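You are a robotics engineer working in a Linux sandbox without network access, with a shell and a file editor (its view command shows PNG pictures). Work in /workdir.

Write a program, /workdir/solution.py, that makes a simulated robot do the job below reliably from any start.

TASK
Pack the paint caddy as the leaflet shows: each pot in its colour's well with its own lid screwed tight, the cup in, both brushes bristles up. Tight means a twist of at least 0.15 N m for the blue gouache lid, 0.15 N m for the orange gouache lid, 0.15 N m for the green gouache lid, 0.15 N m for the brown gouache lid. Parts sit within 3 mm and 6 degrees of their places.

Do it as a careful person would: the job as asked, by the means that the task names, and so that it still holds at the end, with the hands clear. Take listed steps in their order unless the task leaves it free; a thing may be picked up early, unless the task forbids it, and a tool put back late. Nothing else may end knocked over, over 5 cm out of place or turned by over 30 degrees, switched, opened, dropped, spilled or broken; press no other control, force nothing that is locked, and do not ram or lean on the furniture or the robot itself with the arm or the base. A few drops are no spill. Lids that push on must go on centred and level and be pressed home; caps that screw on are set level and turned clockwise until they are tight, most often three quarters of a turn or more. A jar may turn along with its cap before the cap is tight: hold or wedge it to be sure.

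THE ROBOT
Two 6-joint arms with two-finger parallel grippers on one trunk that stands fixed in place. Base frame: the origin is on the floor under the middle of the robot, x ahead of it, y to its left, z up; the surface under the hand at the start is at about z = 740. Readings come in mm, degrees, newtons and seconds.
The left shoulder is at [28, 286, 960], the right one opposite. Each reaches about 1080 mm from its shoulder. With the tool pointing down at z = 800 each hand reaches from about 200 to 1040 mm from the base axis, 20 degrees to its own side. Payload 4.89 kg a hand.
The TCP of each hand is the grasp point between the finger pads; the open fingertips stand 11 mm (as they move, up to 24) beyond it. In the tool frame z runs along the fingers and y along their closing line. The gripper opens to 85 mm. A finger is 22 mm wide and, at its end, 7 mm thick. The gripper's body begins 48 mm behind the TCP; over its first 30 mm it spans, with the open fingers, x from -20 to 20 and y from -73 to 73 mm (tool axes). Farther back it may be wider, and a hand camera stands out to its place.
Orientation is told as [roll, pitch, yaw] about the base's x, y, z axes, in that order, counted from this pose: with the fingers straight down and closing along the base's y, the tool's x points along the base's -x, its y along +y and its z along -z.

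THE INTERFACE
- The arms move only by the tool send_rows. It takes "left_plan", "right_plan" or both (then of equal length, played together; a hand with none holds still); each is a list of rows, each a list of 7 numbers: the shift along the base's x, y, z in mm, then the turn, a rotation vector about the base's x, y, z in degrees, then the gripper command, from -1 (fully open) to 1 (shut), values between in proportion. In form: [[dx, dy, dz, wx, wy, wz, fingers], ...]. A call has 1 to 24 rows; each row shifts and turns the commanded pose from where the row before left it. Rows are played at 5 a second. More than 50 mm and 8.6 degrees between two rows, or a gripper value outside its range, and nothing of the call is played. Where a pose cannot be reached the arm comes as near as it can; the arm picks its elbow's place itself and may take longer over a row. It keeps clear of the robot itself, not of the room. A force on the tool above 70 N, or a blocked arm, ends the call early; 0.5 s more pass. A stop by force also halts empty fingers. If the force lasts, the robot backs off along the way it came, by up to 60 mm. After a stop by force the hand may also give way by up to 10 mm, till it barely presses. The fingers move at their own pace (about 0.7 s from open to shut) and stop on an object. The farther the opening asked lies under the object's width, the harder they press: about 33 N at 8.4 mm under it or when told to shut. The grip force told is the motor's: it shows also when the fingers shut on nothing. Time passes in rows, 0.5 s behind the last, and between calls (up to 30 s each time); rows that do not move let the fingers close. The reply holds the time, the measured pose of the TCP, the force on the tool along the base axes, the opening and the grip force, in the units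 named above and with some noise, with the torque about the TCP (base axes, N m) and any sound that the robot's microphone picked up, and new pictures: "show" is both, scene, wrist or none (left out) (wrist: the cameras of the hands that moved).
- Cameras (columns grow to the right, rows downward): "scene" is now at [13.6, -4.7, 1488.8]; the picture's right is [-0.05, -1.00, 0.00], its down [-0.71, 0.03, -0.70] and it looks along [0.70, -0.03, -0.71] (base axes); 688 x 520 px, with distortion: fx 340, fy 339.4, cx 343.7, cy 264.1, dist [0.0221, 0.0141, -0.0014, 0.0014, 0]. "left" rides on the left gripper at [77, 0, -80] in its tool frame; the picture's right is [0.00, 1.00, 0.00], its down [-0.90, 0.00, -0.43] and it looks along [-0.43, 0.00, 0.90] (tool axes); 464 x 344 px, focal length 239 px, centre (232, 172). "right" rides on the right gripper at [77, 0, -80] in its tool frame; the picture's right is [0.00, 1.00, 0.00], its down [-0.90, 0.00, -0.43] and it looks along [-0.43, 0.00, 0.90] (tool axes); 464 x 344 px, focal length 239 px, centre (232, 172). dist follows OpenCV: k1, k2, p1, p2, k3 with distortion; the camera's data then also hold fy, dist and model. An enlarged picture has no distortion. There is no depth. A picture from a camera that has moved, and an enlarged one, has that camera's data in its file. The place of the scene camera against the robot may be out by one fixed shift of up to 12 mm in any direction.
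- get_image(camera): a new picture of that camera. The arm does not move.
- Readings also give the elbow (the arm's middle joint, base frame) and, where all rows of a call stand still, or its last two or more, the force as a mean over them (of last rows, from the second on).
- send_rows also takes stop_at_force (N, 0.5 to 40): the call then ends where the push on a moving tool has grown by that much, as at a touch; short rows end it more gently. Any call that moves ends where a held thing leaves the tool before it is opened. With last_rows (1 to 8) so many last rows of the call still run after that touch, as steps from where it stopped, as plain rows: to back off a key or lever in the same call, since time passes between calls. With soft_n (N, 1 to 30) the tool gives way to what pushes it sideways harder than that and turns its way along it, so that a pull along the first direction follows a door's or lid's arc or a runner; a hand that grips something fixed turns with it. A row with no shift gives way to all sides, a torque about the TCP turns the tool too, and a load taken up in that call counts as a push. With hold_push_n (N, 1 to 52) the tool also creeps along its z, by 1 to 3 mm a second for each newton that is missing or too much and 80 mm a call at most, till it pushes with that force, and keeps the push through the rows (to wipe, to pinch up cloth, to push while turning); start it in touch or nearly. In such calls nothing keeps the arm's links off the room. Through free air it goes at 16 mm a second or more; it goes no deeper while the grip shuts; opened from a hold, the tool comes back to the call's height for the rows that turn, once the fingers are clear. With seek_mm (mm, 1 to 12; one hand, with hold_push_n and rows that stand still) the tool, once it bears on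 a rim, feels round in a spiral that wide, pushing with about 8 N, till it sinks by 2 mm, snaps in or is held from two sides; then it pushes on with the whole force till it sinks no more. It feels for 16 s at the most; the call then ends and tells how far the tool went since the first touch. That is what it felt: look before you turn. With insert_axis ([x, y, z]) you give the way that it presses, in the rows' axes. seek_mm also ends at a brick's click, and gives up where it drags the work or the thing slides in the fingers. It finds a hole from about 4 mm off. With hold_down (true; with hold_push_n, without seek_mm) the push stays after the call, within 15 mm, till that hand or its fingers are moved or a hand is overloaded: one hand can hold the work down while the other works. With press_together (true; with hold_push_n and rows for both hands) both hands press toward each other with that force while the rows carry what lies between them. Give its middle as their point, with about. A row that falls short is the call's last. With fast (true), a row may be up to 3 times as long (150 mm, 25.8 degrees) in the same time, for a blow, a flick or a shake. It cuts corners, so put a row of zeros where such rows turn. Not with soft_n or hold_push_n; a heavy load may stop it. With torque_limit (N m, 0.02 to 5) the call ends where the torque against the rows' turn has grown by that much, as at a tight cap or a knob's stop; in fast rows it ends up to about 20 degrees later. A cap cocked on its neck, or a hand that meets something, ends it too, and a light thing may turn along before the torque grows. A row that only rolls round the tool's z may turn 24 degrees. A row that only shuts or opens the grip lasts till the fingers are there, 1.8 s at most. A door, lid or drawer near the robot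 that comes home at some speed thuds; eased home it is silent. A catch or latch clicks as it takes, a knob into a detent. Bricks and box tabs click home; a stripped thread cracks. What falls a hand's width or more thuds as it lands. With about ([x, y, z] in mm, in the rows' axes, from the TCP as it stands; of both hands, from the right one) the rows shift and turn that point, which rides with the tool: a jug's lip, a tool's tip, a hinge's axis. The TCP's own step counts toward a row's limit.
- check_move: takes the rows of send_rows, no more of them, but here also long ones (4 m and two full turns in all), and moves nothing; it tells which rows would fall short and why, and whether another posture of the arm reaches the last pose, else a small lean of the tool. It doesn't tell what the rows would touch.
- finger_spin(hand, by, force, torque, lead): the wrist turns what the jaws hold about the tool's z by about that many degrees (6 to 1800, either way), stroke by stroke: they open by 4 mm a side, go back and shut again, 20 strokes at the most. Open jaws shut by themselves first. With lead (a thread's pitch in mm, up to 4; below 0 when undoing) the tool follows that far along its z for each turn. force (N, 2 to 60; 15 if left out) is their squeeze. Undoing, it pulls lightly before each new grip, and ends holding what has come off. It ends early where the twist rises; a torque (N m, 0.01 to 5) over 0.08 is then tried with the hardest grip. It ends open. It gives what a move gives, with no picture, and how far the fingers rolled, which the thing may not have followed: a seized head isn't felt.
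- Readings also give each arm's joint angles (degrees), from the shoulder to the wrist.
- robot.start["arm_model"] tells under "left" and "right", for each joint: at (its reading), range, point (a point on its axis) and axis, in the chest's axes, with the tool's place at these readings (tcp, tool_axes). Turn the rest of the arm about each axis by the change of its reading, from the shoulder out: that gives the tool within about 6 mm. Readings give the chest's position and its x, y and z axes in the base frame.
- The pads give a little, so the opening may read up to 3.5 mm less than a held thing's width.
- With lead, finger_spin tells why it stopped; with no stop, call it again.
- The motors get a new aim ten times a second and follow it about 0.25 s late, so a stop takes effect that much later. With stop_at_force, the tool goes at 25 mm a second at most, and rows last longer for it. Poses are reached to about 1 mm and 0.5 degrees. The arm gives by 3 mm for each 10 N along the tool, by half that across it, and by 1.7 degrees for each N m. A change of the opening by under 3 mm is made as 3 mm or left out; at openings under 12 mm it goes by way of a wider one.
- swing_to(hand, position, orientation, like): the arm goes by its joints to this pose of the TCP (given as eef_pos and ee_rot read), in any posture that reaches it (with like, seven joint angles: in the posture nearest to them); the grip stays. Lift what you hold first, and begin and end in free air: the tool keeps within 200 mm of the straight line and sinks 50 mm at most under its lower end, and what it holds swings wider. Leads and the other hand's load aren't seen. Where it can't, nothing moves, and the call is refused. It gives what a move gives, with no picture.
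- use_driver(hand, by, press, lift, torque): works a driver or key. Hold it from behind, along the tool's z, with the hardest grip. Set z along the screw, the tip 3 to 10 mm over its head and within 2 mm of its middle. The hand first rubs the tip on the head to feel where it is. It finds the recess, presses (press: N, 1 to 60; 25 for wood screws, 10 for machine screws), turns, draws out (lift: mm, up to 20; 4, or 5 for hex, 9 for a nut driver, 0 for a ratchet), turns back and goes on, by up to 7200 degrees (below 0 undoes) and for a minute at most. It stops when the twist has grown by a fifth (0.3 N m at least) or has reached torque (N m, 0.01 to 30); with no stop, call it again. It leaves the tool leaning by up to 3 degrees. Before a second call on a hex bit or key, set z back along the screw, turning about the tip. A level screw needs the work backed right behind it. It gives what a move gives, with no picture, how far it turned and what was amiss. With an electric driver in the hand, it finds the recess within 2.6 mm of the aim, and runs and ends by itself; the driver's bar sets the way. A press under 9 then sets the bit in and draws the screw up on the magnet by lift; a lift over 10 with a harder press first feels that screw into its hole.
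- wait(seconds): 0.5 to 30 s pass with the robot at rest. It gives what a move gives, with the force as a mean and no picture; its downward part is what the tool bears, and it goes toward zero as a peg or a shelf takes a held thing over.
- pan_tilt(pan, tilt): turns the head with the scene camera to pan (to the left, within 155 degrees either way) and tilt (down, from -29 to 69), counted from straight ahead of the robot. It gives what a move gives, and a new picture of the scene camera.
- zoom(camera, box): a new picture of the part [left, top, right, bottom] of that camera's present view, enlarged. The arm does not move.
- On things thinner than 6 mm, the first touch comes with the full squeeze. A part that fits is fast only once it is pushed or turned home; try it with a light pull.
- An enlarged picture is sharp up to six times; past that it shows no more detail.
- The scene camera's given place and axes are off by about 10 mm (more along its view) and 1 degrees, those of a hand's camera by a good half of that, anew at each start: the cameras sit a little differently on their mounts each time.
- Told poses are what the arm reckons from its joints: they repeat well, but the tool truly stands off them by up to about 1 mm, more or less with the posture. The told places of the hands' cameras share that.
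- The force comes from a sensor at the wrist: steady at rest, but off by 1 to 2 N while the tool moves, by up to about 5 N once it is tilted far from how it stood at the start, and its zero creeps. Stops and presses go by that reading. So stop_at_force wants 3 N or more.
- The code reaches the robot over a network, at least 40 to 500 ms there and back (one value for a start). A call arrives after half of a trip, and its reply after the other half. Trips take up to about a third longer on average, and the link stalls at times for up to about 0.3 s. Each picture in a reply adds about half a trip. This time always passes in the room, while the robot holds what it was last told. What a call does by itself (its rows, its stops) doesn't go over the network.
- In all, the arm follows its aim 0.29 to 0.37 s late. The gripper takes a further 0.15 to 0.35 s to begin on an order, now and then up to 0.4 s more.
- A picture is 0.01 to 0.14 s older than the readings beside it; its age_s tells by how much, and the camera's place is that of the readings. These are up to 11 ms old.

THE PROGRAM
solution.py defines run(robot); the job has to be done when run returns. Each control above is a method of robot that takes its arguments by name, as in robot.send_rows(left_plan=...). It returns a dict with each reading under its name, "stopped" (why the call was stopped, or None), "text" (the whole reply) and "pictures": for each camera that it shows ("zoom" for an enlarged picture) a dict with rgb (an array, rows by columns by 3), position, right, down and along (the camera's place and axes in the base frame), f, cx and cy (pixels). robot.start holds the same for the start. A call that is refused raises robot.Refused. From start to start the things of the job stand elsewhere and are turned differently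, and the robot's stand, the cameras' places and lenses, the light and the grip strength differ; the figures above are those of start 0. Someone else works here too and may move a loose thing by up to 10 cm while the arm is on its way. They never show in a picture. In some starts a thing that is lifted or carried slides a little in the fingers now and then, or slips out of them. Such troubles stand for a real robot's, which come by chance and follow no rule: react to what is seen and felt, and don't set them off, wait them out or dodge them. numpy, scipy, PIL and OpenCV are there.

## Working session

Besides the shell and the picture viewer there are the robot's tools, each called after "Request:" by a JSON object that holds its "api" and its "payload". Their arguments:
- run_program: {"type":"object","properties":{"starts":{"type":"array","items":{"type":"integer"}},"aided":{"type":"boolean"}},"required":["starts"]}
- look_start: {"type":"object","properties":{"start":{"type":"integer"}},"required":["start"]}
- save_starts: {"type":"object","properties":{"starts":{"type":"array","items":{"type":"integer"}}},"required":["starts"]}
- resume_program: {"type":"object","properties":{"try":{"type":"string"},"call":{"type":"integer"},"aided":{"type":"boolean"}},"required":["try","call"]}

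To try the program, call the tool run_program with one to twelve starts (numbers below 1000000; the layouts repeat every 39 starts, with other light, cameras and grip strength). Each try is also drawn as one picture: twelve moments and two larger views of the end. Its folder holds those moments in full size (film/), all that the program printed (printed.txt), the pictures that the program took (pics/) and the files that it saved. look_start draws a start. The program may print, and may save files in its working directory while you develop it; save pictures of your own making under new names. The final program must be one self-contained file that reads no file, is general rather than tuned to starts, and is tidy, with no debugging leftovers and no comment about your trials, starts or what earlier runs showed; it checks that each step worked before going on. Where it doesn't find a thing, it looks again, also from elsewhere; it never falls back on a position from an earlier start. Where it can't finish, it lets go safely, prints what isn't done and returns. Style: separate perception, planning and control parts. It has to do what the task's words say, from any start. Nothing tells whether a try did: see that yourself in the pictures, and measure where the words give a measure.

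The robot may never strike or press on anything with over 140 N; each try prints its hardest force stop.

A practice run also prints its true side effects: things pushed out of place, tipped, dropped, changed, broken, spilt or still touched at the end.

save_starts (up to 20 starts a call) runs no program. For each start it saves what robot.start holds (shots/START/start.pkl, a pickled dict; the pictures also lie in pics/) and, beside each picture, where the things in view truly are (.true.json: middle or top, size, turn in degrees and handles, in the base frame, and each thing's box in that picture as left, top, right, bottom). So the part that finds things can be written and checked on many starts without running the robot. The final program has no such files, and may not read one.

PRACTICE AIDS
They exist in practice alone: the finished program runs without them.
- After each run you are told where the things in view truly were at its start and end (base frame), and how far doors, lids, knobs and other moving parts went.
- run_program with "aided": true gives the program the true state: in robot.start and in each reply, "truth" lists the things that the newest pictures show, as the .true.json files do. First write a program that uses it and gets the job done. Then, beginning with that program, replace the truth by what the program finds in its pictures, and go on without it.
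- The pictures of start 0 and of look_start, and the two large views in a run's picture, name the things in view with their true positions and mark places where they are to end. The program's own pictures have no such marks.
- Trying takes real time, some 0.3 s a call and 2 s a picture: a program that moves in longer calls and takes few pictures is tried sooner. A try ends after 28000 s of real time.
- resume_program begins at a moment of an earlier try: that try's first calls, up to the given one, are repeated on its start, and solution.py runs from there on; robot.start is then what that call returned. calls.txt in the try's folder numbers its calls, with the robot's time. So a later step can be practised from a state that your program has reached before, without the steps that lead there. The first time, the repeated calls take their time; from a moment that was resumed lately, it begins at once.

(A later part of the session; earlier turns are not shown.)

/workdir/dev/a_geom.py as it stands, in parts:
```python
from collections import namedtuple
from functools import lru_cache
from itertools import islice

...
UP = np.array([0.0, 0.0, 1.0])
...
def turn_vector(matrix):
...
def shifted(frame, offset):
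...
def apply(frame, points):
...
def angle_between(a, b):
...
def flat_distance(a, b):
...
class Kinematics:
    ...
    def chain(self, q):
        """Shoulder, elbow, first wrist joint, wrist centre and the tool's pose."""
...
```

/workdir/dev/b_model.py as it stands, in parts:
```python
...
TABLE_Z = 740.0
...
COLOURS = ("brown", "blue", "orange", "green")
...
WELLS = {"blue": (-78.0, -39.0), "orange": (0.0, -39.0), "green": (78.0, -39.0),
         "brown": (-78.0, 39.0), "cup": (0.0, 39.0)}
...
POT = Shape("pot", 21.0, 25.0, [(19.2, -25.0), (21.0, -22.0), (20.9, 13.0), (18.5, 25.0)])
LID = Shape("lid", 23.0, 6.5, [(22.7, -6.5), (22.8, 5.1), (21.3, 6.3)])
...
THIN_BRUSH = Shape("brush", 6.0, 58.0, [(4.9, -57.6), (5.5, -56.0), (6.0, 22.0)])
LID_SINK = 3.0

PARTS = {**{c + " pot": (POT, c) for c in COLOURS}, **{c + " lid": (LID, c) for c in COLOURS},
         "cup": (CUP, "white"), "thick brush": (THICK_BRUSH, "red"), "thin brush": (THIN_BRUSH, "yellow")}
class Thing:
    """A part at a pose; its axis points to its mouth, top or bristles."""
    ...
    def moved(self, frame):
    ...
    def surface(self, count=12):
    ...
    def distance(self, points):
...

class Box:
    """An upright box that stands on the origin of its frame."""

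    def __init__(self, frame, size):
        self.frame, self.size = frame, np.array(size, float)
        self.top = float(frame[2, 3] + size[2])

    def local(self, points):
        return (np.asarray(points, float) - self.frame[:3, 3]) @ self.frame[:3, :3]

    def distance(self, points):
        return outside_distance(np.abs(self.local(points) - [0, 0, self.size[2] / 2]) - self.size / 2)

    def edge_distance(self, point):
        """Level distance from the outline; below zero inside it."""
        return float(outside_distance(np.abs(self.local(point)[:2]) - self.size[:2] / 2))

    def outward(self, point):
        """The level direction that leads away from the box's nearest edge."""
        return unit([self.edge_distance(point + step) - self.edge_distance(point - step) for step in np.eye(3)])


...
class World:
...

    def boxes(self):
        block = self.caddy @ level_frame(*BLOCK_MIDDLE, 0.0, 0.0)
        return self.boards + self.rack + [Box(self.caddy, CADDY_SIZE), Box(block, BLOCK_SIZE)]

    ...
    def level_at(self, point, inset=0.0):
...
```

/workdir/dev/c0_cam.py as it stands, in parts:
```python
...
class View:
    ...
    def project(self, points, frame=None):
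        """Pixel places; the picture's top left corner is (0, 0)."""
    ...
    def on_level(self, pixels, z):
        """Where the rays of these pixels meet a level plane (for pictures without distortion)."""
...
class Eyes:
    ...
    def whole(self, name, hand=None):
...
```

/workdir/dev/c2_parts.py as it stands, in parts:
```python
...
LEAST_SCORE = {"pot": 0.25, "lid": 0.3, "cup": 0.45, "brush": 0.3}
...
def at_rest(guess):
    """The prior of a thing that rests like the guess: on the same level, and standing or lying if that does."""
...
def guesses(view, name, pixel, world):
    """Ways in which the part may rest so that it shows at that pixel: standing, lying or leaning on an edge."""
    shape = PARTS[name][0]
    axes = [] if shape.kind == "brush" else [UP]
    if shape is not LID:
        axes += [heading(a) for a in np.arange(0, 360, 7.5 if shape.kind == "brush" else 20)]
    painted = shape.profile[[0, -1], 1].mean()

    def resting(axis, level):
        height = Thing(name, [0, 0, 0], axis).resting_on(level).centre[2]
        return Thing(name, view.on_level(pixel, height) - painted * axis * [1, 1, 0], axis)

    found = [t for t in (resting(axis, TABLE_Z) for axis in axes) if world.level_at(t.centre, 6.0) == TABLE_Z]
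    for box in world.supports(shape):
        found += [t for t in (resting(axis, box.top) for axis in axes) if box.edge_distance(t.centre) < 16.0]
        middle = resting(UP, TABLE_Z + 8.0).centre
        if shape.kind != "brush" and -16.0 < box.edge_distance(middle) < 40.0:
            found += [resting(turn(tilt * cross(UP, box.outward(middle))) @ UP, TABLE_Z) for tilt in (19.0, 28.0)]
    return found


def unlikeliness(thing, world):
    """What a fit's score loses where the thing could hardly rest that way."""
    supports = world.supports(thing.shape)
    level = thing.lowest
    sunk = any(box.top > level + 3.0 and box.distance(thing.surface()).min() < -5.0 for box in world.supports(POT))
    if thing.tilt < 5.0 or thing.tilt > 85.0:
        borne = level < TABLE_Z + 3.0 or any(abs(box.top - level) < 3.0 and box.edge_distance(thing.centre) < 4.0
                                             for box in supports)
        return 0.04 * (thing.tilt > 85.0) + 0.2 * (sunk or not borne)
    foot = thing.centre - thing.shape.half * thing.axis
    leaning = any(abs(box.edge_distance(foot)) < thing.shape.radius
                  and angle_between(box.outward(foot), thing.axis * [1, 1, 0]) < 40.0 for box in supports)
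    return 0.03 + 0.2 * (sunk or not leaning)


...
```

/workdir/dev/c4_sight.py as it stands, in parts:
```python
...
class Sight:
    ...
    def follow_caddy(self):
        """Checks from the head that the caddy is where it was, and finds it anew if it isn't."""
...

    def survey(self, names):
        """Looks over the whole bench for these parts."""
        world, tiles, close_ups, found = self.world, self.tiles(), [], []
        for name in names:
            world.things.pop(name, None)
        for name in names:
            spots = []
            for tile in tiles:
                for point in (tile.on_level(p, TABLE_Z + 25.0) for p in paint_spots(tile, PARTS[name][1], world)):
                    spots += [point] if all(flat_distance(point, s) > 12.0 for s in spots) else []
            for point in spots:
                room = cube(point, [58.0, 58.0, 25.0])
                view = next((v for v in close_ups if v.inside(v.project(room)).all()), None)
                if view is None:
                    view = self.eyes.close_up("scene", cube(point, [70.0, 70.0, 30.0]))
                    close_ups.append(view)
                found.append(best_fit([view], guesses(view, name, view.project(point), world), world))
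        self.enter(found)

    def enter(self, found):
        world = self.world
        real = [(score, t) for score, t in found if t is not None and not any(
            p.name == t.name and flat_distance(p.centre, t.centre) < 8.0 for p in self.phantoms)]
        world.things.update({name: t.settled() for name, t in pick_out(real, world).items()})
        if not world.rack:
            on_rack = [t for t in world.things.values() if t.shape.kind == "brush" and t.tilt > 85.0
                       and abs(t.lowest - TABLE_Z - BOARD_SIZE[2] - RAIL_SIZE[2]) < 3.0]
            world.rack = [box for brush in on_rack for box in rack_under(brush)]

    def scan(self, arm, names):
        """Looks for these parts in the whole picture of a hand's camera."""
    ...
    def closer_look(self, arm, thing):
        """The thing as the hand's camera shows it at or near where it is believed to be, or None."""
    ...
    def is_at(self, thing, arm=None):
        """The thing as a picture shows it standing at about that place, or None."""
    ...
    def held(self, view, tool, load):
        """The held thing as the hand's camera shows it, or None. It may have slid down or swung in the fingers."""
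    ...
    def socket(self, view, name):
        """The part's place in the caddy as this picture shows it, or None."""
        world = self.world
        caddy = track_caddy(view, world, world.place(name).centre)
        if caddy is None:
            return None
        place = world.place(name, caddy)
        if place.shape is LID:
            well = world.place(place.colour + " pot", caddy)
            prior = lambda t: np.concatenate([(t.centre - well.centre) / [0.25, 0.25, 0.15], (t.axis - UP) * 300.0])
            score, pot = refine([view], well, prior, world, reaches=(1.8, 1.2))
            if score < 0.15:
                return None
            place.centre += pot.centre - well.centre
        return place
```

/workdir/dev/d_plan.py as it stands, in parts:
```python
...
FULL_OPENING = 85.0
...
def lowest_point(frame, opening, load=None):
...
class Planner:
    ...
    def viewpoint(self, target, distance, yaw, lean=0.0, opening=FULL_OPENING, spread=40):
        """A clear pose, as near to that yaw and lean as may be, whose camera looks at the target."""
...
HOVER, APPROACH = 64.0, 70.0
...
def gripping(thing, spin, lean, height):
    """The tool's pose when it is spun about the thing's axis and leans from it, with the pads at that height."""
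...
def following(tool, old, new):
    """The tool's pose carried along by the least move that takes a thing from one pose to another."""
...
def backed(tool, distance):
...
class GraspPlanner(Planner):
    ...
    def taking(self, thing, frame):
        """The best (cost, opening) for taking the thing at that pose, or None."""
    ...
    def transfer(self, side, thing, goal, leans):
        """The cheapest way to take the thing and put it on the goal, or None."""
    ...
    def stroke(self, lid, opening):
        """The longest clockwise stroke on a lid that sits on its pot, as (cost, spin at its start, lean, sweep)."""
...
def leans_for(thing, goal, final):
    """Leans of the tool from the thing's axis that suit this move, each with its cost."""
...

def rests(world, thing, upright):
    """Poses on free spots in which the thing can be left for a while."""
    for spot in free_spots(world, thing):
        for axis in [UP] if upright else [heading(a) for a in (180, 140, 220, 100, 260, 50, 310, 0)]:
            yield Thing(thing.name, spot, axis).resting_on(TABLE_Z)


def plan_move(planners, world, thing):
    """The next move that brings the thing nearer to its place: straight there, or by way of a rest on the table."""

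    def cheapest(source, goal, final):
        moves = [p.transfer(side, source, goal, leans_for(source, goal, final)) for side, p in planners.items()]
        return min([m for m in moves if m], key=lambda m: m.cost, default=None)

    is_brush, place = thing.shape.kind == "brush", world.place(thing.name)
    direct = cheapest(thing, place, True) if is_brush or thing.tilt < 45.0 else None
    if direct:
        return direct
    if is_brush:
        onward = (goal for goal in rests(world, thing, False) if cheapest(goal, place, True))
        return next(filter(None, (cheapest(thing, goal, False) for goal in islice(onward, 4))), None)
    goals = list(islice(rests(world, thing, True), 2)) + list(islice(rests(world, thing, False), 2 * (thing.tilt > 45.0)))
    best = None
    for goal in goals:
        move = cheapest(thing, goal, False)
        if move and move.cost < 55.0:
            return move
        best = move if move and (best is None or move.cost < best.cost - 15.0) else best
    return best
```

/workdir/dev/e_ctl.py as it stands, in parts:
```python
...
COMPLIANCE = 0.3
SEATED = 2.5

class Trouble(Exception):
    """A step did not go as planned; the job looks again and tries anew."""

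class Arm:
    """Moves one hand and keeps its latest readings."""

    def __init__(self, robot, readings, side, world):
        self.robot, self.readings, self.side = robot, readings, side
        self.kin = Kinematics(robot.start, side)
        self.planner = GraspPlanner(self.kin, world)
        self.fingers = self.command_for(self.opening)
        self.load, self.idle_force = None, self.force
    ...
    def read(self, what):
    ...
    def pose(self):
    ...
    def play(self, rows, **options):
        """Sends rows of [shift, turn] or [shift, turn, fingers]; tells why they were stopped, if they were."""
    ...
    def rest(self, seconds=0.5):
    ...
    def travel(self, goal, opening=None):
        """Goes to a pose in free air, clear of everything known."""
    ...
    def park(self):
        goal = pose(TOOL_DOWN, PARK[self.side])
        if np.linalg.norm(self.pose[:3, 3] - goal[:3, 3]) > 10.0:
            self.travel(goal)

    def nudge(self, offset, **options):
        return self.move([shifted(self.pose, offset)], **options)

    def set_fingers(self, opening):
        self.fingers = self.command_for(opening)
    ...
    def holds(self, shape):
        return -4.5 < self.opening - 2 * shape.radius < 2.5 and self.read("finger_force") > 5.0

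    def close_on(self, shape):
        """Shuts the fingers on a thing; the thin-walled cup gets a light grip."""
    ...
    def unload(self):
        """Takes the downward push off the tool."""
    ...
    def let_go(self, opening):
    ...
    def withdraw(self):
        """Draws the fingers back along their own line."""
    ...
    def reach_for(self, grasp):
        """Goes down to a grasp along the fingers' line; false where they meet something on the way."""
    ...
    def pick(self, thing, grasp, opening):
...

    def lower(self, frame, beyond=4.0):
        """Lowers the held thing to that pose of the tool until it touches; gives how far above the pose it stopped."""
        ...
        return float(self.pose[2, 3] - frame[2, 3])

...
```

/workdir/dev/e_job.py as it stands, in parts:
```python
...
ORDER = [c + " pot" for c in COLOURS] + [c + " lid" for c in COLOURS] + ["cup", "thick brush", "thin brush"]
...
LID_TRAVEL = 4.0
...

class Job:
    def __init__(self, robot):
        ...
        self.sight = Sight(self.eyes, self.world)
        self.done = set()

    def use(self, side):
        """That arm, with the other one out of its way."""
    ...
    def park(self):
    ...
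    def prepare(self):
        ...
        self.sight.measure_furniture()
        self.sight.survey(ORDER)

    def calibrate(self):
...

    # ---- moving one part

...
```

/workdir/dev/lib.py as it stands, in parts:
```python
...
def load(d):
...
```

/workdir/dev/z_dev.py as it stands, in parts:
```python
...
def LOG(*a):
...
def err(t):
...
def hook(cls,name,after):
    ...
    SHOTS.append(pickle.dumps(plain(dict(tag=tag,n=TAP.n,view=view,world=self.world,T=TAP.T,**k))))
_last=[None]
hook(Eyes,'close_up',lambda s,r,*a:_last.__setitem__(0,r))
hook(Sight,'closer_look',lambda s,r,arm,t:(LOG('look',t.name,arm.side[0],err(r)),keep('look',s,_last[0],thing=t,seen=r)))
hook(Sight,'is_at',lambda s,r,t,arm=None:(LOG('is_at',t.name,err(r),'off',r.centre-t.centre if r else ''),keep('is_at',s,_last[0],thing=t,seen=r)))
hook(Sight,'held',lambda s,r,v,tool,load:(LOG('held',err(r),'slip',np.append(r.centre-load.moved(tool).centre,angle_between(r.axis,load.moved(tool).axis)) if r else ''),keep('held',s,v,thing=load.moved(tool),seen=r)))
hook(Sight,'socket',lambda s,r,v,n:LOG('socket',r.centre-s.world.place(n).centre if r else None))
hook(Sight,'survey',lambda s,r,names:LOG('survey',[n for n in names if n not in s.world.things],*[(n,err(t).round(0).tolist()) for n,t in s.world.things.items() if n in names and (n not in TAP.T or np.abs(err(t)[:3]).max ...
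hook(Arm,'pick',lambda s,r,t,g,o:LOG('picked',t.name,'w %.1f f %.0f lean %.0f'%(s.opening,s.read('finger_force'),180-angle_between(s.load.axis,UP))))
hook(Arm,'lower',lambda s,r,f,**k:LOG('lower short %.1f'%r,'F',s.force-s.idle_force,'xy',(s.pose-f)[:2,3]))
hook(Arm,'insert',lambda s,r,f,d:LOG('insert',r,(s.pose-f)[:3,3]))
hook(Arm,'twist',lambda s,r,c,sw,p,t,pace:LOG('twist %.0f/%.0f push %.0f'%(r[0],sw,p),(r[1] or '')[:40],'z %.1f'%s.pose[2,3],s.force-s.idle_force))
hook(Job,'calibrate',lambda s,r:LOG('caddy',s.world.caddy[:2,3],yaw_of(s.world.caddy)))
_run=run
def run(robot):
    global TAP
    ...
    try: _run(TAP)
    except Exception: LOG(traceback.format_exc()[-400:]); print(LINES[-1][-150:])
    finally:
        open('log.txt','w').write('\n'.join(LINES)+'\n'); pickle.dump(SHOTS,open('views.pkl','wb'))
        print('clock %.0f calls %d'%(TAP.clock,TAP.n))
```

```bash
cd /workdir/dev; python3 - <<'E'
import re
def sub(f,a,b,n=1):
    s=open(f).read(); assert a in s,(f,a); open(f,'w').write(s.replace(a,b) if n==0 else s.replace(a,b,n))
def cut(f,a,z,b):
    s=open(f).read(); i=s.index(a); j=s.index(z,i) if z else len(s); open(f,'w').write(s[:i]+b+s[j:])
# model
sub('b_model.py','''    def boxes(self):''','''    def seats(self, name):
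        """Every way in which the part can sit in the caddy: its own place first."""
        place = self.place(name)
        if place.shape is LID:
            spots = [self.place(c + " lid").centre + LID_TRAVEL * UP for c in COLOURS if self.is_placed(c + " pot")]
        else:
            spots = [] if place.shape.kind == "brush" else [apply(self.caddy, [*w, place.centre[2] - self.caddy[2, 3]])
                                                            for w in WELLS.values()]
        return [place] + [Thing(name, spot, UP) for spot in spots]

    def is_placed(self, name):
        """Whether the part is known to sit in its place; a lid need not be screwed down."""
        thing, place = self.things.get(name), self.place(name)
        return (thing is not None and flat_distance(thing.centre, place.centre) < 4.0 and thing.tilt < 6.0
                and -3.5 < thing.centre[2] - place.centre[2] < 3.5 + LID_TRAVEL * (thing.shape is LID))

    def boxes(self):''')
sub('b_model.py','LID_SINK = 3.0','LID_SINK, LID_TRAVEL = 3.0, 4.0')
sub('c2_parts.py','''(19.0, 28.0)]
    return found
''','''(19.0, 28.0)]
    return found + [t for t in world.seats(name) if flat_distance(view.on_level(pixel, t.centre[2]), t.centre) < 25.0]
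''')
sub('c2_parts.py','''    supports = world.supports(thing.shape)
    level = thing.lowest
''','''    if thing.tilt < 5.0 and any(np.linalg.norm(thing.centre - t.centre) < 3.0 for t in world.seats(thing.name)):
        return 0.0
    supports = world.supports(thing.shape)
    level = thing.lowest
''')
sub('c4_sight.py','''    def survey(self, names):
        """Looks over the whole bench for these parts."""
        world, tiles, close_ups, found = self.world, self.tiles(), [], []
''','''    def review(self, names):
        """Checks from the head that these parts are where they were, and searches for those that are not."""
        world, tiles = self.world, self.tiles()

        def stays(thing):
            tile = min(tiles, key=lambda v: np.abs(v.project(thing.centre) / v.size - 0.5).max())
            score, seen = refine([tile], thing, at_rest(thing), world)
            return score > 0.8 * LEAST_SCORE[thing.shape.kind] and flat_distance(seen.centre, thing.centre) < 4.0

        doubtful = {n: world.things.get(n) for n in names if n not in world.things or not stays(world.things[n])}
        self.survey(list(doubtful), tiles)
        world.things.update({n: thing for n, thing in doubtful.items() if thing and n not in world.things})

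    def survey(self, names, tiles):
        """Looks over the whole bench for these parts."""
        world, close_ups, found = self.world, [], []
''')
sub('c4_sight.py','''            if score < 0.15:
                return None
            place.centre += pot.centre - well.centre
''','''            place.centre += (pot.centre - well.centre) * (score > 0.15)
''')
# planning
cut('d_plan.py','def plan_move(',None,'''def cheapest(planners, thing, goal, final):
    moves = [p.transfer(side, thing, goal, leans_for(thing, goal, final)) for side, p in planners.items()]
    return min([m for m in moves if m], key=lambda m: m.cost, default=None)


def plan_move(planners, world, thing):
    """The next move that brings the thing nearer to its place: straight there, or by way of a rest on the table."""
    upright = thing.shape.kind == "brush" or thing.tilt < 45.0
    return upright and cheapest(planners, thing, world.place(thing.name), True) or plan_aside(planners, world, thing)


def plan_aside(planners, world, thing):
    """A move to a free spot on the table, from which the thing is easier to put in its place."""
    if thing.shape.kind == "brush":
        onward = (goal for goal in rests(world, thing, False) if cheapest(planners, goal, world.place(thing.name), True))
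        return next(filter(None, (cheapest(planners, thing, goal, False) for goal in islice(onward, 4))), None)
    goals = list(islice(rests(world, thing, True), 2)) + list(islice(rests(world, thing, False), 2 * (thing.tilt > 45.0)))
    best = None
    for goal in goals:
        move = cheapest(planners, thing, goal, False)
        if move and move.cost < 55.0:
            return move
        best = move if move and (best is None or move.cost < best.cost - 15.0) else best
    return best
''')
# control
sub('e_ctl.py','''        if np.linalg.norm(self.pose[:3, 3] - goal[:3, 3]) > 10.0:
            self.travel(goal)
''','''        if np.linalg.norm(self.pose[:3, 3] - goal[:3, 3]) > 10.0:
            try:
                self.travel(goal)
            except Trouble:
                self.nudge(80.0 * UP, step=20.0)
                self.travel(goal)
''')
sub('e_ctl.py','''        return -4.5 < self.opening - 2 * shape.radius < 2.5 and self.read("finger_force") > 5.0
''','''        return 1.5 * shape.radius < self.opening < 2 * shape.radius + 2.5 and self.read("finger_force") > 5.0
''')
cut('e_ctl.py','    def lower(',None,'''    def lower(self, frame, above):
        """From that far above the tool's pose, lowers the held thing until it touches; gives how far short it stopped."""
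        self.move([shifted(frame, above * UP)], step=15.0, settle=3)
        self.idle_force = self.force
        self.move([shifted(frame, -OVERTRAVEL * UP)], step=3.0, stop_at_force=5.0)
        return float(self.pose[2, 3] - frame[2, 3])

    def insert(self, frame, depth):
        """Lowers the held thing into a socket of that depth, feeling for it if need be; true once it is seated."""
        short = self.lower(frame, depth + 14.0)
        if SEATED < short < depth + 6.0 and self.holds(self.load.shape):
            self.unload()
            self.play([[0.0] * 6] * 4, hold_push_n=9.0, seek_mm=3.0, insert_axis=[0.0, 0.0, -1.0])
            short = float(self.pose[2, 3] - frame[2, 3])
        self.unload()
        return 1.0 - OVERTRAVEL < short < max(SEATED, depth / 2) and self.holds(self.load.shape)

    def twist(self, centre, sweep, push, torque, pace):
        """Turns clockwise about the plumb line through the centre, pushing down.

        Gives how far it turned, and whether it ended at that torque."""
        options = dict(hold_push_n=push, insert_axis=[0.0, 0.0, -1.0])
        self.play([[0.0] * 6] * 5, **options)
        count = int(np.ceil(abs(sweep) / pace))
        turned, stopped = 0.0, None
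        for first in range(0, count, 18):
            start = self.pose
            about = [float(v) for v in (centre - start[:3, 3]) * [1, 1, 0]]
            stopped = self.play([[0.0] * 5 + [-sweep / count]] * min(18, count - first),
                                torque_limit=torque, about=about, **options)
            turned -= turn_vector(self.pose[:3, :3] @ start[:3, :3].T)[2]
            if stopped:
                break
        if stopped and "torque" not in stopped:
            raise Trouble("the turn was cut short: " + stopped)
        return turned, bool(stopped)
''')
sub('e_ctl.py','SEATED = 2.5','SEATED, OVERTRAVEL = 2.5, 7.0')
cut('e_job.py','ORDER = ','class Job','''STEPS = ([c + " pot" for c in COLOURS], [c + " lid" for c in COLOURS], ["cup"], ["thick brush", "thin brush"])
SOCKET_DEPTH = {"pot": 14.5, "cup": 14.5, "lid": 5.5, "brush": 30.0}
HEAD_AIMS = ((-8.0, 44.0), (0.0, 48.0), (-16.0, 40.0))
MOST_FAILURES = 7

# Screwing: the push (N) and the torque (N m) at which a lid counts as run down, then the shares of the
# grip force to push with and the torques to tighten to. The push keeps the pot from turning in its well.
RUN_DOWN = (10.0, 0.1)
TIGHTENING = ((0.5, 0.26), (0.6, 0.24), (0.65, 0.2), (0.65, 0.18))
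LEAST_TURN, MOST_TURN = 200.0, 800.0


''')
sub('e_job.py','''        self.done = set()
''','''        self.mishaps = (Trouble, robot.Refused)
        self.done, self.unseen = set(), []
        self.failures, self.turned = dict.fromkeys(PARTS, 0), {}
        self.last_spot = {}
''')
sub('e_job.py','''        self.sight.survey(ORDER)
''','')
cut('e_job.py','    # ---- moving one part',None,'''    def locate(self, name):
        """Brings the model up to date from the head, and searches with the hands if that doesn't show the part."""
        world, sight = self.world, self.sight
        self.park()
        sight.follow_caddy()
        sight.review([n for n in PARTS if not world.is_placed(n)])
        for point in [] if name in world.things else search_points(world, self.last_spot.get(name)):
            for side in sorted(self.arms, key=lambda s: -self.arms[s].kin.sign * (point[1] - world.caddy[1, 3] - 1.0)):
                frame = self.planners[side].viewpoint(point, 300.0, 0.0, 20.0, spread=90)
                if frame is not None:
                    self.use(side).travel(frame, FULL_OPENING)
                    sight.scan(self.arms[side], [name])
                    break
            if name in world.things:
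                break
        if name not in world.things:
            sight.phantoms.clear()
            raise Trouble("the %s is nowhere to be seen" % name)

    def confirm(self, thing):
        """Whether the head's camera or a hand's shows the thing at that pose."""
        if self.sight.is_at(thing):
            return True
        for side, planner in self.planners.items():
            frame = planner.viewpoint(thing.centre, 220.0, 0.0, 10.0, spread=90)
            if frame is not None:
                self.use(side).travel(frame, FULL_OPENING)
                if self.sight.is_at(thing, self.arms[side]):
                    return True
        return False

    # ---- moving one part

    def fetch(self, name, plan):
        """Takes the part in a hand, for the move that `plan` gives; gives the arm and that move."""
        world = self.world
        for _ in range(4):
            thing = world.things[name]
            move = plan(self.planners, world, thing)
            if move is None:
                raise Blocked("no grasp on the " + name)
            arm = self.use(move.side)
            arm.travel(backed(move.grasp, APPROACH), move.opening)
            sighted = self.sight.closer_look(arm, thing)
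            if sighted is None and not any(is_near(thing, other) for other in self.unseen):
                self.unseen.append(self.lose(name, thing.centre))
                raise Trouble("the %s is not where it was" % name)
            seen = world.things[name] = sighted or thing
            grasp = following(move.grasp, thing, seen)
            grasp = shifted(grasp, max(min(seen.lowest, world.level_at(seen.centre)) + 1.2
                                       - lowest_point(grasp, 2 * seen.shape.radius), 0.0) * UP)
            if is_near(seen, thing) and angle_between(seen.axis, thing.axis) < 7.0 and arm.planner.taking(seen, grasp):
                self.lose(name, seen.centre)
                try:
                    arm.pick(seen, grasp, move.opening)
                except Trouble:
                    self.sight.phantoms += [] if sighted else [thing]
                    raise
                return arm, move
        raise Trouble("the %s could not be lined up with the fingers" % name)

    def lose(self, name, spot):
        """Takes a part out of the model, and notes where to search for it first."""
        self.last_spot[name] = spot
        self.done.discard(name)
        return self.world.things.pop(name, None)

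    def hover(self, arm, goal):
        """Carries the held thing to above the goal, and measures there how it sits in the fingers."""
        for _ in range(3):
            placing = arm.planner.placing(arm.load, goal)
            if placing is None:
                raise Trouble("the %s can't be set down as it is held" % goal.name)
            arm.travel(shifted(placing[1], HOVER * UP))
            if not arm.holds(goal.shape):
                raise Trouble("the %s slipped out" % goal.name)
            view = self.eyes.whole(arm.side, arm.state)
            seen = self.sight.held(view, arm.pose, arm.load) or arm.load.moved(arm.pose)
            arm.load = seen.moved(np.linalg.inv(arm.pose))
            if angle_between(seen.axis, goal.axis) < 5.0:
                return view
        raise Trouble("the %s keeps slipping" % goal.name)

    def release(self, arm, thing):
        arm.let_go(2 * thing.shape.radius + 10.0)
        self.world.things[thing.name] = thing
        arm.withdraw()

    def put_aside(self, arm, goal):
        self.hover(arm, goal)
        arm.lower(following(arm.pose, arm.load.moved(arm.pose), goal), 18.0)
        arm.unload()
        self.release(arm, goal)

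    def put_in(self, arm, name):
        world, caddy_checked = self.world, False
        set_on = lambda t: Thing(name, t.centre + LID_TRAVEL * UP * (t.shape is LID), UP)
        for _ in range(4):
            socket = self.sight.socket(self.hover(arm, set_on(world.place(name))), name)
            if socket is None and not caddy_checked:
                arm.park()
                self.sight.follow_caddy()
                caddy_checked = True
                continue
            frame = following(arm.pose, arm.load.moved(arm.pose), set_on(socket or world.place(name)))
            depth = SOCKET_DEPTH[arm.load.shape.kind]
            if arm.insert(frame, depth):
                break
            arm.nudge((depth + 10.0) * UP, step=8.0)
        else:
            raise Trouble("the %s does not go in" % name)
        placed = set_on(world.place(name))
        self.release(arm, placed)
        self.turned[name] = 0.0
        if not self.sight.is_at(placed, arm):
            self.park()
            if not self.confirm(placed):
                self.lose(name, placed.centre)
                raise Trouble("the %s did not stay in its place" % name)

    # ---- screwing a lid

    def screw(self, name):
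        """Turns a lid that sits on its pot until it is tight."""
        world, opening = self.world, 2 * LID.radius + 12.0
        lid = world.things[name]
        options = [(plan, side) for side, p in self.planners.items() for plan in [p.stroke(lid, opening)] if plan]
        if not options:
            raise Trouble("no hand can turn the " + name)
        near = lambda side: np.linalg.norm(self.arms[side].pose[:3, 3] - lid.centre) < 200.0
        (_, spin, lean, sweep), side = min(options, key=lambda o: o[0][0] - 5.0 * near(o[1]))
        arm = self.use(side)
        arm.travel(backed(gripping(lid, spin, lean, 0.0), APPROACH), opening)
        seen = self.sight.is_at(lid, arm) or lid
        lid = Thing(name, [*(seen.centre[:2] + lid.centre[:2]) / 2, world.place(name).centre[2] + LID_TRAVEL], UP)
        grip = lambda at: gripping(lid, at, lean, -1.0)
        try:
            if not arm.reach_for(grip(spin)):
                raise Trouble("the fingers met something on their way to the " + name)
            tight = self.tighten(arm, lid, sweep, lambda back: arm.move(
                [grip(at) for at in np.linspace(spin - back, spin, 30)]), opening)
        except Trouble:
            self.lose(name, lid.centre)
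            raise
        finally:
            arm.unload()
            arm.let_go(opening)
            arm.withdraw()
        world.things[name] = world.place(name)
        if not tight:
            raise Trouble("the %s does not get tight" % name)

    def tighten(self, arm, lid, sweep, wind_back, opening):
        """Runs the lid down and tightens it, stroke by stroke; true once it has borne the tightening torque."""
        name, used, run_down = lid.name, 0.0, False
        stages = list(TIGHTENING)
        while stages:
            if sweep - used < (40.0 if run_down else 5.0):
                arm.unload()
                arm.let_go(opening)
                wind_back(used)
                used = 0.0
            if used == 0.0 and not arm.close_on(LID):
                raise Trouble("the fingers missed the " + name)
            if run_down:
                share, torque = stages.pop(0)
                turned, stopped = arm.twist(lid.centre, min(sweep - used, 70.0), share * arm.read("finger_force"), torque, 5.0)
            else:
                turned, stopped = arm.twist(lid.centre, sweep - used, *RUN_DOWN, 8.0)
            used += max(turned, 0.1)
            self.turned[name] = self.turned.get(name, 0.0) + turned
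            if run_down and stopped:
                return True
            run_down = run_down or stopped or self.turned[name] > MOST_TURN
        return False

    # ---- the whole job

    def pack(self, name):
        self.locate(name)
        for _ in range(5):
            if self.world.is_placed(name):
                if PARTS[name][0] is LID:
                    self.screw(name)
                self.done.add(name)
                return
            arm, move = self.fetch(name, plan_move)
            if flat_distance(move.goal.centre, self.world.place(name).centre) > 1.0:
                self.put_aside(arm, move.goal)
            else:
                self.put_in(arm, name)
        raise Trouble("the %s could not be brought to its place" % name)

    def make_room(self, name):
        """Moves aside the loose part that is nearest to this one or to its place."""
        world = self.world
        points = np.vstack([world.things[name].surface(), world.place(name).surface()])
        gaps = {n: t.distance(points).min() for n, t in world.things.items() if n != name and not world.is_placed(n)}
        if gaps and min(gaps.values()) < 60.0:
            arm, move = self.fetch(min(gaps, key=gaps.get), plan_aside)
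            self.put_aside(arm, move.goal)

    def free_hand(self, arm):
        """Sets down what the hand still holds, on a free spot if it can, and opens the fingers."""
        if arm.load is None:
            return
        thing = arm.load.moved(arm.pose)
        self.last_spot[thing.name] = thing.centre
        goals = chain(() if thing.shape.kind == "brush" else rests(self.world, thing, True), rests(self.world, thing, False))
        goal = next((g for g in goals if arm.planner.placing(arm.load, g)), None) if arm.holds(thing.shape) else None
        try:
            if goal is not None:
                return self.put_aside(arm, goal)
        except self.mishaps as mishap:
            print("Trouble:", mishap)
        if arm.load is not None and arm.holds(thing.shape):
            arm.nudge((TABLE_Z - lowest_point(arm.pose, arm.opening, arm.load)) * UP, step=5.0, stop_at_force=5.0)
            arm.let_go(2 * thing.shape.radius + 10.0)
            arm.withdraw()
        arm.load = None
        arm.rest(2.0)

    def attempt(self, step, *arguments):
        """Runs a step; where it fails, the hands are freed. Gives the mishap, or None."""
        try:
            step(*arguments)
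            return None
        except self.mishaps as mishap:
            print("Trouble:", mishap)
            for arm in self.arms.values():
                with suppress(*self.mishaps):
                    self.free_hand(arm)
            return mishap

    def is_due(self, name):
        shape, colour = PARTS[name]
        return (name not in self.done and self.failures[name] < MOST_FAILURES
                and (shape is not LID or colour + " pot" in self.done))

    def inspect(self):
        """Looks at all that is packed; what is not in its place is to be done anew."""
        self.park()
        self.sight.follow_caddy()
        for name in sorted(self.done):
            covered = PARTS[name][0] is POT and PARTS[name][1] + " lid" in self.done
            if not covered and not self.confirm(self.world.place(name)):
                self.failures[name] += 1
                self.lose(name, self.world.place(name).centre)
            self.park()

    def run(self):
        if any(self.attempt(self.prepare) is None for _ in range(3)):
            while any(map(self.is_due, PARTS)):
                for step in STEPS:
                    while any(map(self.is_due, step)):
                        name = min(filter(self.is_due, step), key=lambda n: self.failures[n] // 2)
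                        mishap = self.attempt(self.pack, name)
                        self.failures[name] += mishap is not None
                        if isinstance(mishap, Blocked):
                            self.attempt(self.make_room, name)
                self.attempt(self.inspect)
        self.attempt(self.park)
        missing = [name for name in PARTS if name not in self.done]
        print("Not done: " + ", ".join(missing) if missing else "The caddy is packed.")


def run(robot):
    Job(robot).run()
''')
sub('e_ctl.py','''class Arm:''','''class Blocked(Trouble):
    """Something is in the way of every grasp."""


class Arm:''')
sub('a_geom.py','''from functools import lru_cache
from itertools import islice''','''from contextlib import suppress
from functools import lru_cache
from itertools import chain, islice''')
sub('b_model.py','''class Box:''','''def is_near(thing, other):
    return thing.name == other.name and np.linalg.norm(thing.centre - other.centre) < 7.0


class Box:''')
sub('c4_sight.py','''        real = [(score, t) for score, t in found if t is not None and not any(
            p.name == t.name and flat_distance(p.centre, t.centre) < 8.0 for p in self.phantoms)]
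''','''        real = [(score, t) for score, t in found if t is not None and not any(is_near(t, p) for p in self.phantoms)]
''')
sub('d_plan.py','''def rests(world''','''def search_points(world, first):
    """Points on the table to look at for a lost part, beginning at and round the given one."""
    grid = [np.array([x, y, TABLE_Z]) for x in np.arange(world.front_edge + 110.0, world.leaflet_foot[0], 190.0)
            for y in np.arange(world.right_wall + 130.0, 600.0, 220.0)]
    first = np.array([*(world.caddy[:2, 3] if first is None else first[:2]), TABLE_Z])
    return [first] + sorted(grid, key=lambda point: flat_distance(point, first))


def rests(world''')
s=open('z_dev.py').read()
s=s.replace("hook(Sight,'survey',lambda s,r,names:LOG(","hook(Sight,'survey',lambda s,r,names,tiles:names and LOG(").replace("LOG('survey',[n for n","LOG('survey',names if len(names)<9 else 'all','missing',[n for n")
s=s.replace("hook(Arm,'lower',lambda s,r,f,**k:LOG('lower short %.1f'%r,'F',s.force-s.idle_force,'xy',(s.pose-f)[:2,3]))","hook(Arm,'lower',lambda s,r,f,a:LOG('lower short %.1f'%r,'F',s.force-s.idle_force))")
s=s.replace("(r[1] or '')[:40],'z %.1f'%s.pose[2,3],s.force-s.idle_force))","r[1],'z %.1f'%s.pose[2,3],s.force-s.idle_force,'T %.2f'%s.read('wrist_torque')[2]))")
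s=s.replace("_run=run\n","_print=print\ndef print(*a): LOG('!!',*a)\n_run=run\n").replace("print(LINES[-1][-150:])","_print(LINES[-1][-150:])").replace("print('clock","_print(sum('!! T' in l for l in LINES),'troubles;',LINES[-1][-80:],'clock")
s=s.replace("LOG('is_at',t.name,err(r),'off',r.centre-t.centre if r else '')","LOG('is_at',t.name,arm.side[0] if arm else 's',err(r),'score %.2f'%_score[0])")
s=s.replace("_last=[None]\n","""_last=[None]; _score=[0]; _refine=refine
def refine(*a,**k):
    r=_refine(*a,**k); _score[0]=r[0]; return r
""")
open('z_dev.py','w').write(s)
E
cat > lg.py <<'E'
"""prints the notable lines of run logs"""
import sys,glob,re
def notable(l):
    if any(w in l for w in('!!','STOP','SOUND','seek','None','survey','Trace','Error','insert False')): return 'survey all missing [] \n' not in l+' \n' and 'packed' not in l
    v=[[float(x) for x in m.split()] for m in re.findall(r'\[([-\d. ]+)\]',l)]
    if ' look ' in l or ' held ' in l or ' is_at ' in l:
        e=v[0]
        if len(e)==5 and (max(map(abs,e[:2]))>2 or abs(e[2])>2.5 or abs(e[3]-e[4])>3): return True
        if len(v)>1 and (max(map(abs,v[1][:3]))>2.5 or v[1][3]>3): return True
    if 'socket' in l: return max(map(abs,v[0]))>2
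    if 'lower short' in l: return abs(float(l.split('short')[1].split()[0]))>2
    return False
for r in sys.argv[1:]:
  for d in sorted(glob.glob('/workdir/runs/%s*'%r)):
    try: L=open(d+'/log.txt').read().split('\n')
    except OSError: print(d,'no log'); continue
    tw=[];cur=[]
    for l in L:
        m=re.search(r'twist (-?\d+)/(\d+) push (\d+) (\w+)',l)
        if m:
            cur.append(m)
            if m[4]=='True' and int(m[3])>10: tw.append('%d+%s'%(sum(int(x[1]) for x in cur if int(x[3])==10),'+'.join(x[1] for x in cur if int(x[3])>10))); cur=[]
    f=re.search(r'picked \w+ pot w \S+ f (\d+)','\n'.join(L))
    print('==',d.split('/')[-1],L[-2][:60],'| grip',f and f[1],'turns',*tw)
    for l in L:
        if l and notable(l): print(re.sub(' +',' ',l)[:170])
E
./build.sh z_dev.py
```

```text
2054 ../solution.py
```

Request:
{"api": "run_program", "payload": {"starts": [4,2,11,5], "aided": true}}

```text
start 4: the program ran to its end; ended at 1084 s after 585 calls; force stops 0; side effects: none; picture: runs/015_start4/film.png
truly, at the start (base frame, mm): wooden paint caddy middle [775.0, -75.0, 758.0], turned -90.0 degrees; blue gouache pot middle [684.0, 154.0, 777.0], turned 70.0 degrees; orange gouache pot middle [673.0, 304.0, 777.0], turned 89.0 degrees; green gouache pot middle [847.0, 84.0, 777.0], turned -175.0 degrees; brown gouache pot middle [856.0, 236.0, 777.0], turned -96.0 degrees; white brush cup middle [900.0, -79.0, 763.0], turned 71.0 degrees; thick stencil brush middle [863.0, -265.0, 770.0], turned -90.0 degrees; thin stencil brush middle [863.0, -325.0, 768.0], turned -90.0 degrees; blue gouache lid middle [561.0, -537.0, 746.0], turned 68.0 degrees; orange gouache lid middle [877.0, -391.0, 758.0], turned -109.0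 degrees; green gouache lid middle [564.0, -323.0, 746.0], turned -79.0 degrees; brown gouache lid middle [569.0, -452.0, 746.0], turned 105.0 degrees; lid ware board middle [825.0, -360.0, 753.0], turned -90.0 degrees; paint pot ware board middle [825.0, 210.0, 746.0], turned -90.0 degrees
truly, at the end (base frame, mm): wooden paint caddy middle [776.0, -75.0, 758.0], turned -90.0 degrees; blue gouache pot middle [739.0, 4.0, 771.0], turned 53.0 degrees; orange gouache pot middle [738.0, -74.0, 771.0], turned 6.0 degrees; green gouache pot middle [738.0, -153.0, 771.0], turned 159.0 degrees; brown gouache pot middle [816.0, 3.0, 771.0], turned -122.0 degrees; white brush cup middle [815.0, -75.0, 769.0], turned 101.0 degrees; thick stencil brush middle [815.0, -135.0, 804.0], turned -131.0 degrees; thin stencil brush middle [815.0, -175.0, 804.0], turned -93.0 degrees; blue gouache lid middle [739.0, 4.0, 793.0], turned -82.0 degrees; orange gouache lid middle [738.0, -74.0, 793.0], turned 15.0 degrees; green gouache lid middle [738.0, -153.0, 793.0], turned 111.0 degrees; brown gouache lid middle [816.0, 3.0, 793.0], turned -77.0 degrees
6 troubles;  585 1083 !! Not done: thin brush clock 1083 calls 585

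start 2: the program ran to its end; ended at 1073 s after 538 calls; force stops 0; side effects: none; picture: runs/015_start2/film.png
truly, at the start (base frame, mm): wooden paint caddy middle [875.0, -75.0, 758.0], turned -90.0 degrees; blue gouache pot middle [699.0, 289.0, 761.0], turned 87.0 degrees; orange gouache pot middle [854.0, 292.0, 777.0], turned -25.0 degrees; green gouache pot middle [731.0, 151.0, 765.0], turned 149.0 degrees; brown gouache pot middle [957.0, 216.0, 777.0], turned -177.0 degrees; white brush cup middle [999.0, -72.0, 763.0], turned -52.0 degrees; thick stencil brush middle [963.0, -265.0, 770.0], turned -90.0 degrees; thin stencil brush middle [963.0, -325.0, 768.0], turned -90.0 degrees; blue gouache lid middle [700.0, -134.0, 746.0], turned -55.0 degrees; orange gouache lid middle [767.0, -346.0, 758.0], turned -180.0 degrees; green gouache lid middle [685.0, -371.0, 746.0], turned -127.0 degrees; brown gouache lid middle [1002.0, -175.0, 746.0], turned 23.0 degrees; lid ware board middle [925.0, -360.0, 753.0], turned -90.0 degrees; paint pot ware board middle [913.0, 210.0, 746.0], turned -90.0 degrees
truly, at the end (base frame, mm): wooden paint caddy middle [877.0, -74.0, 758.0], turned -90.0 degrees; blue gouache pot middle [839.0, 4.0, 771.0], turned -140.0 degrees; orange gouache pot middle [839.0, -74.0, 771.0], turned -157.0 degrees; green gouache pot middle [837.0, -151.0, 771.0], turned 144.0 degrees; brown gouache pot middle [916.0, 5.0, 771.0], turned 138.0 degrees; white brush cup middle [914.0, -75.0, 769.0], turned -38.0 degrees; thick stencil brush middle [915.0, -134.0, 804.0], turned 177.0 degrees; thin stencil brush middle [914.0, -174.0, 804.0], turned -39.0 degrees; blue gouache lid middle [839.0, 4.0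, 793.0], turned 137.0 degrees; orange gouache lid middle [839.0, -74.0, 793.0], turned -102.0 degrees; green gouache lid middle [837.0, -151.0, 793.0], turned 69.0 degrees; brown gouache lid middle [916.0, 5.0, 793.0], turned -179.0 degrees
8 troubles;  538 1073 !! The caddy is packed. clock 1073 calls 538

start 11: the program ran to its end; ended at 799 s after 391 calls; force stops 0; side effects: none; picture: runs/015_start11/film.png
truly, at the start (base frame, mm): wooden paint caddy middle [663.0, -65.0, 758.0], turned -91.0 degrees; blue gouache pot middle [518.0, 116.0, 765.0], turned 151.0 degrees; orange gouache pot middle [713.0, 121.0, 777.0], turned -49.0 degrees; green gouache pot middle [782.0, 268.0, 777.0], turned 17.0 degrees; brown gouache pot middle [589.0, 283.0, 777.0], turned 36.0 degrees; white brush cup middle [832.0, 16.0, 762.0], turned 2.0 degrees; thick stencil brush middle [763.0, -265.0, 770.0], turned -90.0 degrees; thin stencil brush middle [763.0, -325.0, 768.0], turned -90.0 degrees; blue gouache lid middle [794.0, -378.0, 758.0], turned 44.0 degrees; orange gouache lid middle [836.0, -136.0, 746.0], turned 97.0 degrees; green gouache lid middle [841.0, -32.0, 746.0], turned 59.0 degrees; brown gouache lid middle [640.0, -575.0, 746.0], turned -4.0 degrees; lid ware board middle [725.0, -360.0, 753.0], turned -90.0 degrees; paint pot ware board middle [725.0, 210.0, 746.0], turned -90.0 degrees
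truly, at the end (base frame, mm): wooden paint caddy middle [657.0, -64.0, 758.0], turned -92.0 degrees; blue gouache pot middle [620.0, 16.0, 771.0], turned 128.0 degrees; orange gouache pot middle [619.0, -62.0, 771.0], turned -96.0 degrees; green gouache pot middle [617.0, -141.0, 771.0], turned -61.0 degrees; brown gouache pot middle [700.0, 12.0, 771.0], turned 3.0 degrees; white brush cup middle [697.0, -66.0, 769.0], turned -148.0 degrees; thick stencil brush middle [694.0, -126.0, 804.0], turned -61.0 degrees; thin stencil brush middle [693.0, -166.0, 804.0], turned -30.0 degrees; blue gouache lid middle [620.0, 16.0, 793.0], turned -53.0 degrees; orange gouache lid middle [619.0, -62.0, 793.0], turned -95.0 degrees; green gouache lid middle [617.0, -141.0, 793.0], turned 132.0 degrees; brown gouache lid middle [700.0, 12.0, 793.0], turned -92.0 degrees
6 troubles;  391  760 !! Not done: thick brush clock 760 calls 391

start 5: the program ran to its end; ended at 1328 s after 749 calls; force stops 0; side effects: none; picture: runs/015_start5/film.png
truly, at the start (base frame, mm): wooden paint caddy middle [789.0, -77.0, 758.0], turned -96.0 degrees; blue gouache pot middle [767.0, 304.0, 777.0], turned 143.0 degrees; orange gouache pot middle [588.0, 69.0, 761.0], turned 91.0 degrees; green gouache pot middle [791.0, 132.0, 777.0], turned -85.0 degrees; brown gouache pot middle [618.0, 207.0, 765.0], turned -39.0 degrees; white brush cup middle [863.0, 178.0, 775.0], turned 75.0 degrees; thick stencil brush middle [863.0, -265.0, 770.0], turned -90.0 degrees; thin stencil brush middle [863.0, -325.0, 768.0], turned -90.0 degrees; blue gouache lid middle [863.0, -424.0, 758.0], turned 94.0 degrees; orange gouache lid middle [815.0, -506.0, 755.0],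 turned -147.0 degrees; green gouache lid middle [521.0, -317.0, 746.0], turned -76.0 degrees; brown gouache lid middle [738.0, -460.0, 758.0], turned 120.0 degrees; lid ware board middle [825.0, -360.0, 753.0], turned -90.0 degrees; paint pot ware board middle [807.0, 205.0, 746.0], turned -90.0 degrees
truly, at the end (base frame, mm): wooden paint caddy middle [810.0, -29.0, 758.0], turned -92.0 degrees; blue gouache pot middle [773.0, 51.0, 771.0], turned 113.0 degrees; orange gouache pot middle [771.0, -28.0, 771.0], turned -45.0 degrees; green gouache pot middle [768.0, -106.0, 771.0], turned 157.0 degrees; brown gouache pot middle [852.0, 48.0, 771.0], turned -89.0 degrees; white brush cup middle [848.0, -29.0, 769.0], turned 34.0 degrees; thick stencil brush middle [846.0, -89.0, 804.0], turned -108.0 degrees; thin stencil brush middle [845.0, -133.0, 804.0], turned -79.0 degrees; blue gouache lid middle [773.0, 51.0, 793.0], turned -62.0 degrees; orange gouache lid middle [771.0, -28.0, 793.0], turned 53.0 degrees; green gouache lid middle [768.0, -106.0, 793.0], turned 39.0 degrees; brown gouache lid middle [852.0, 48.0, 793.0], turned -60.0 degrees
13 troubles;  749 1327 !! Not done: thick brush, thin brush clock 1327 calls 749
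```

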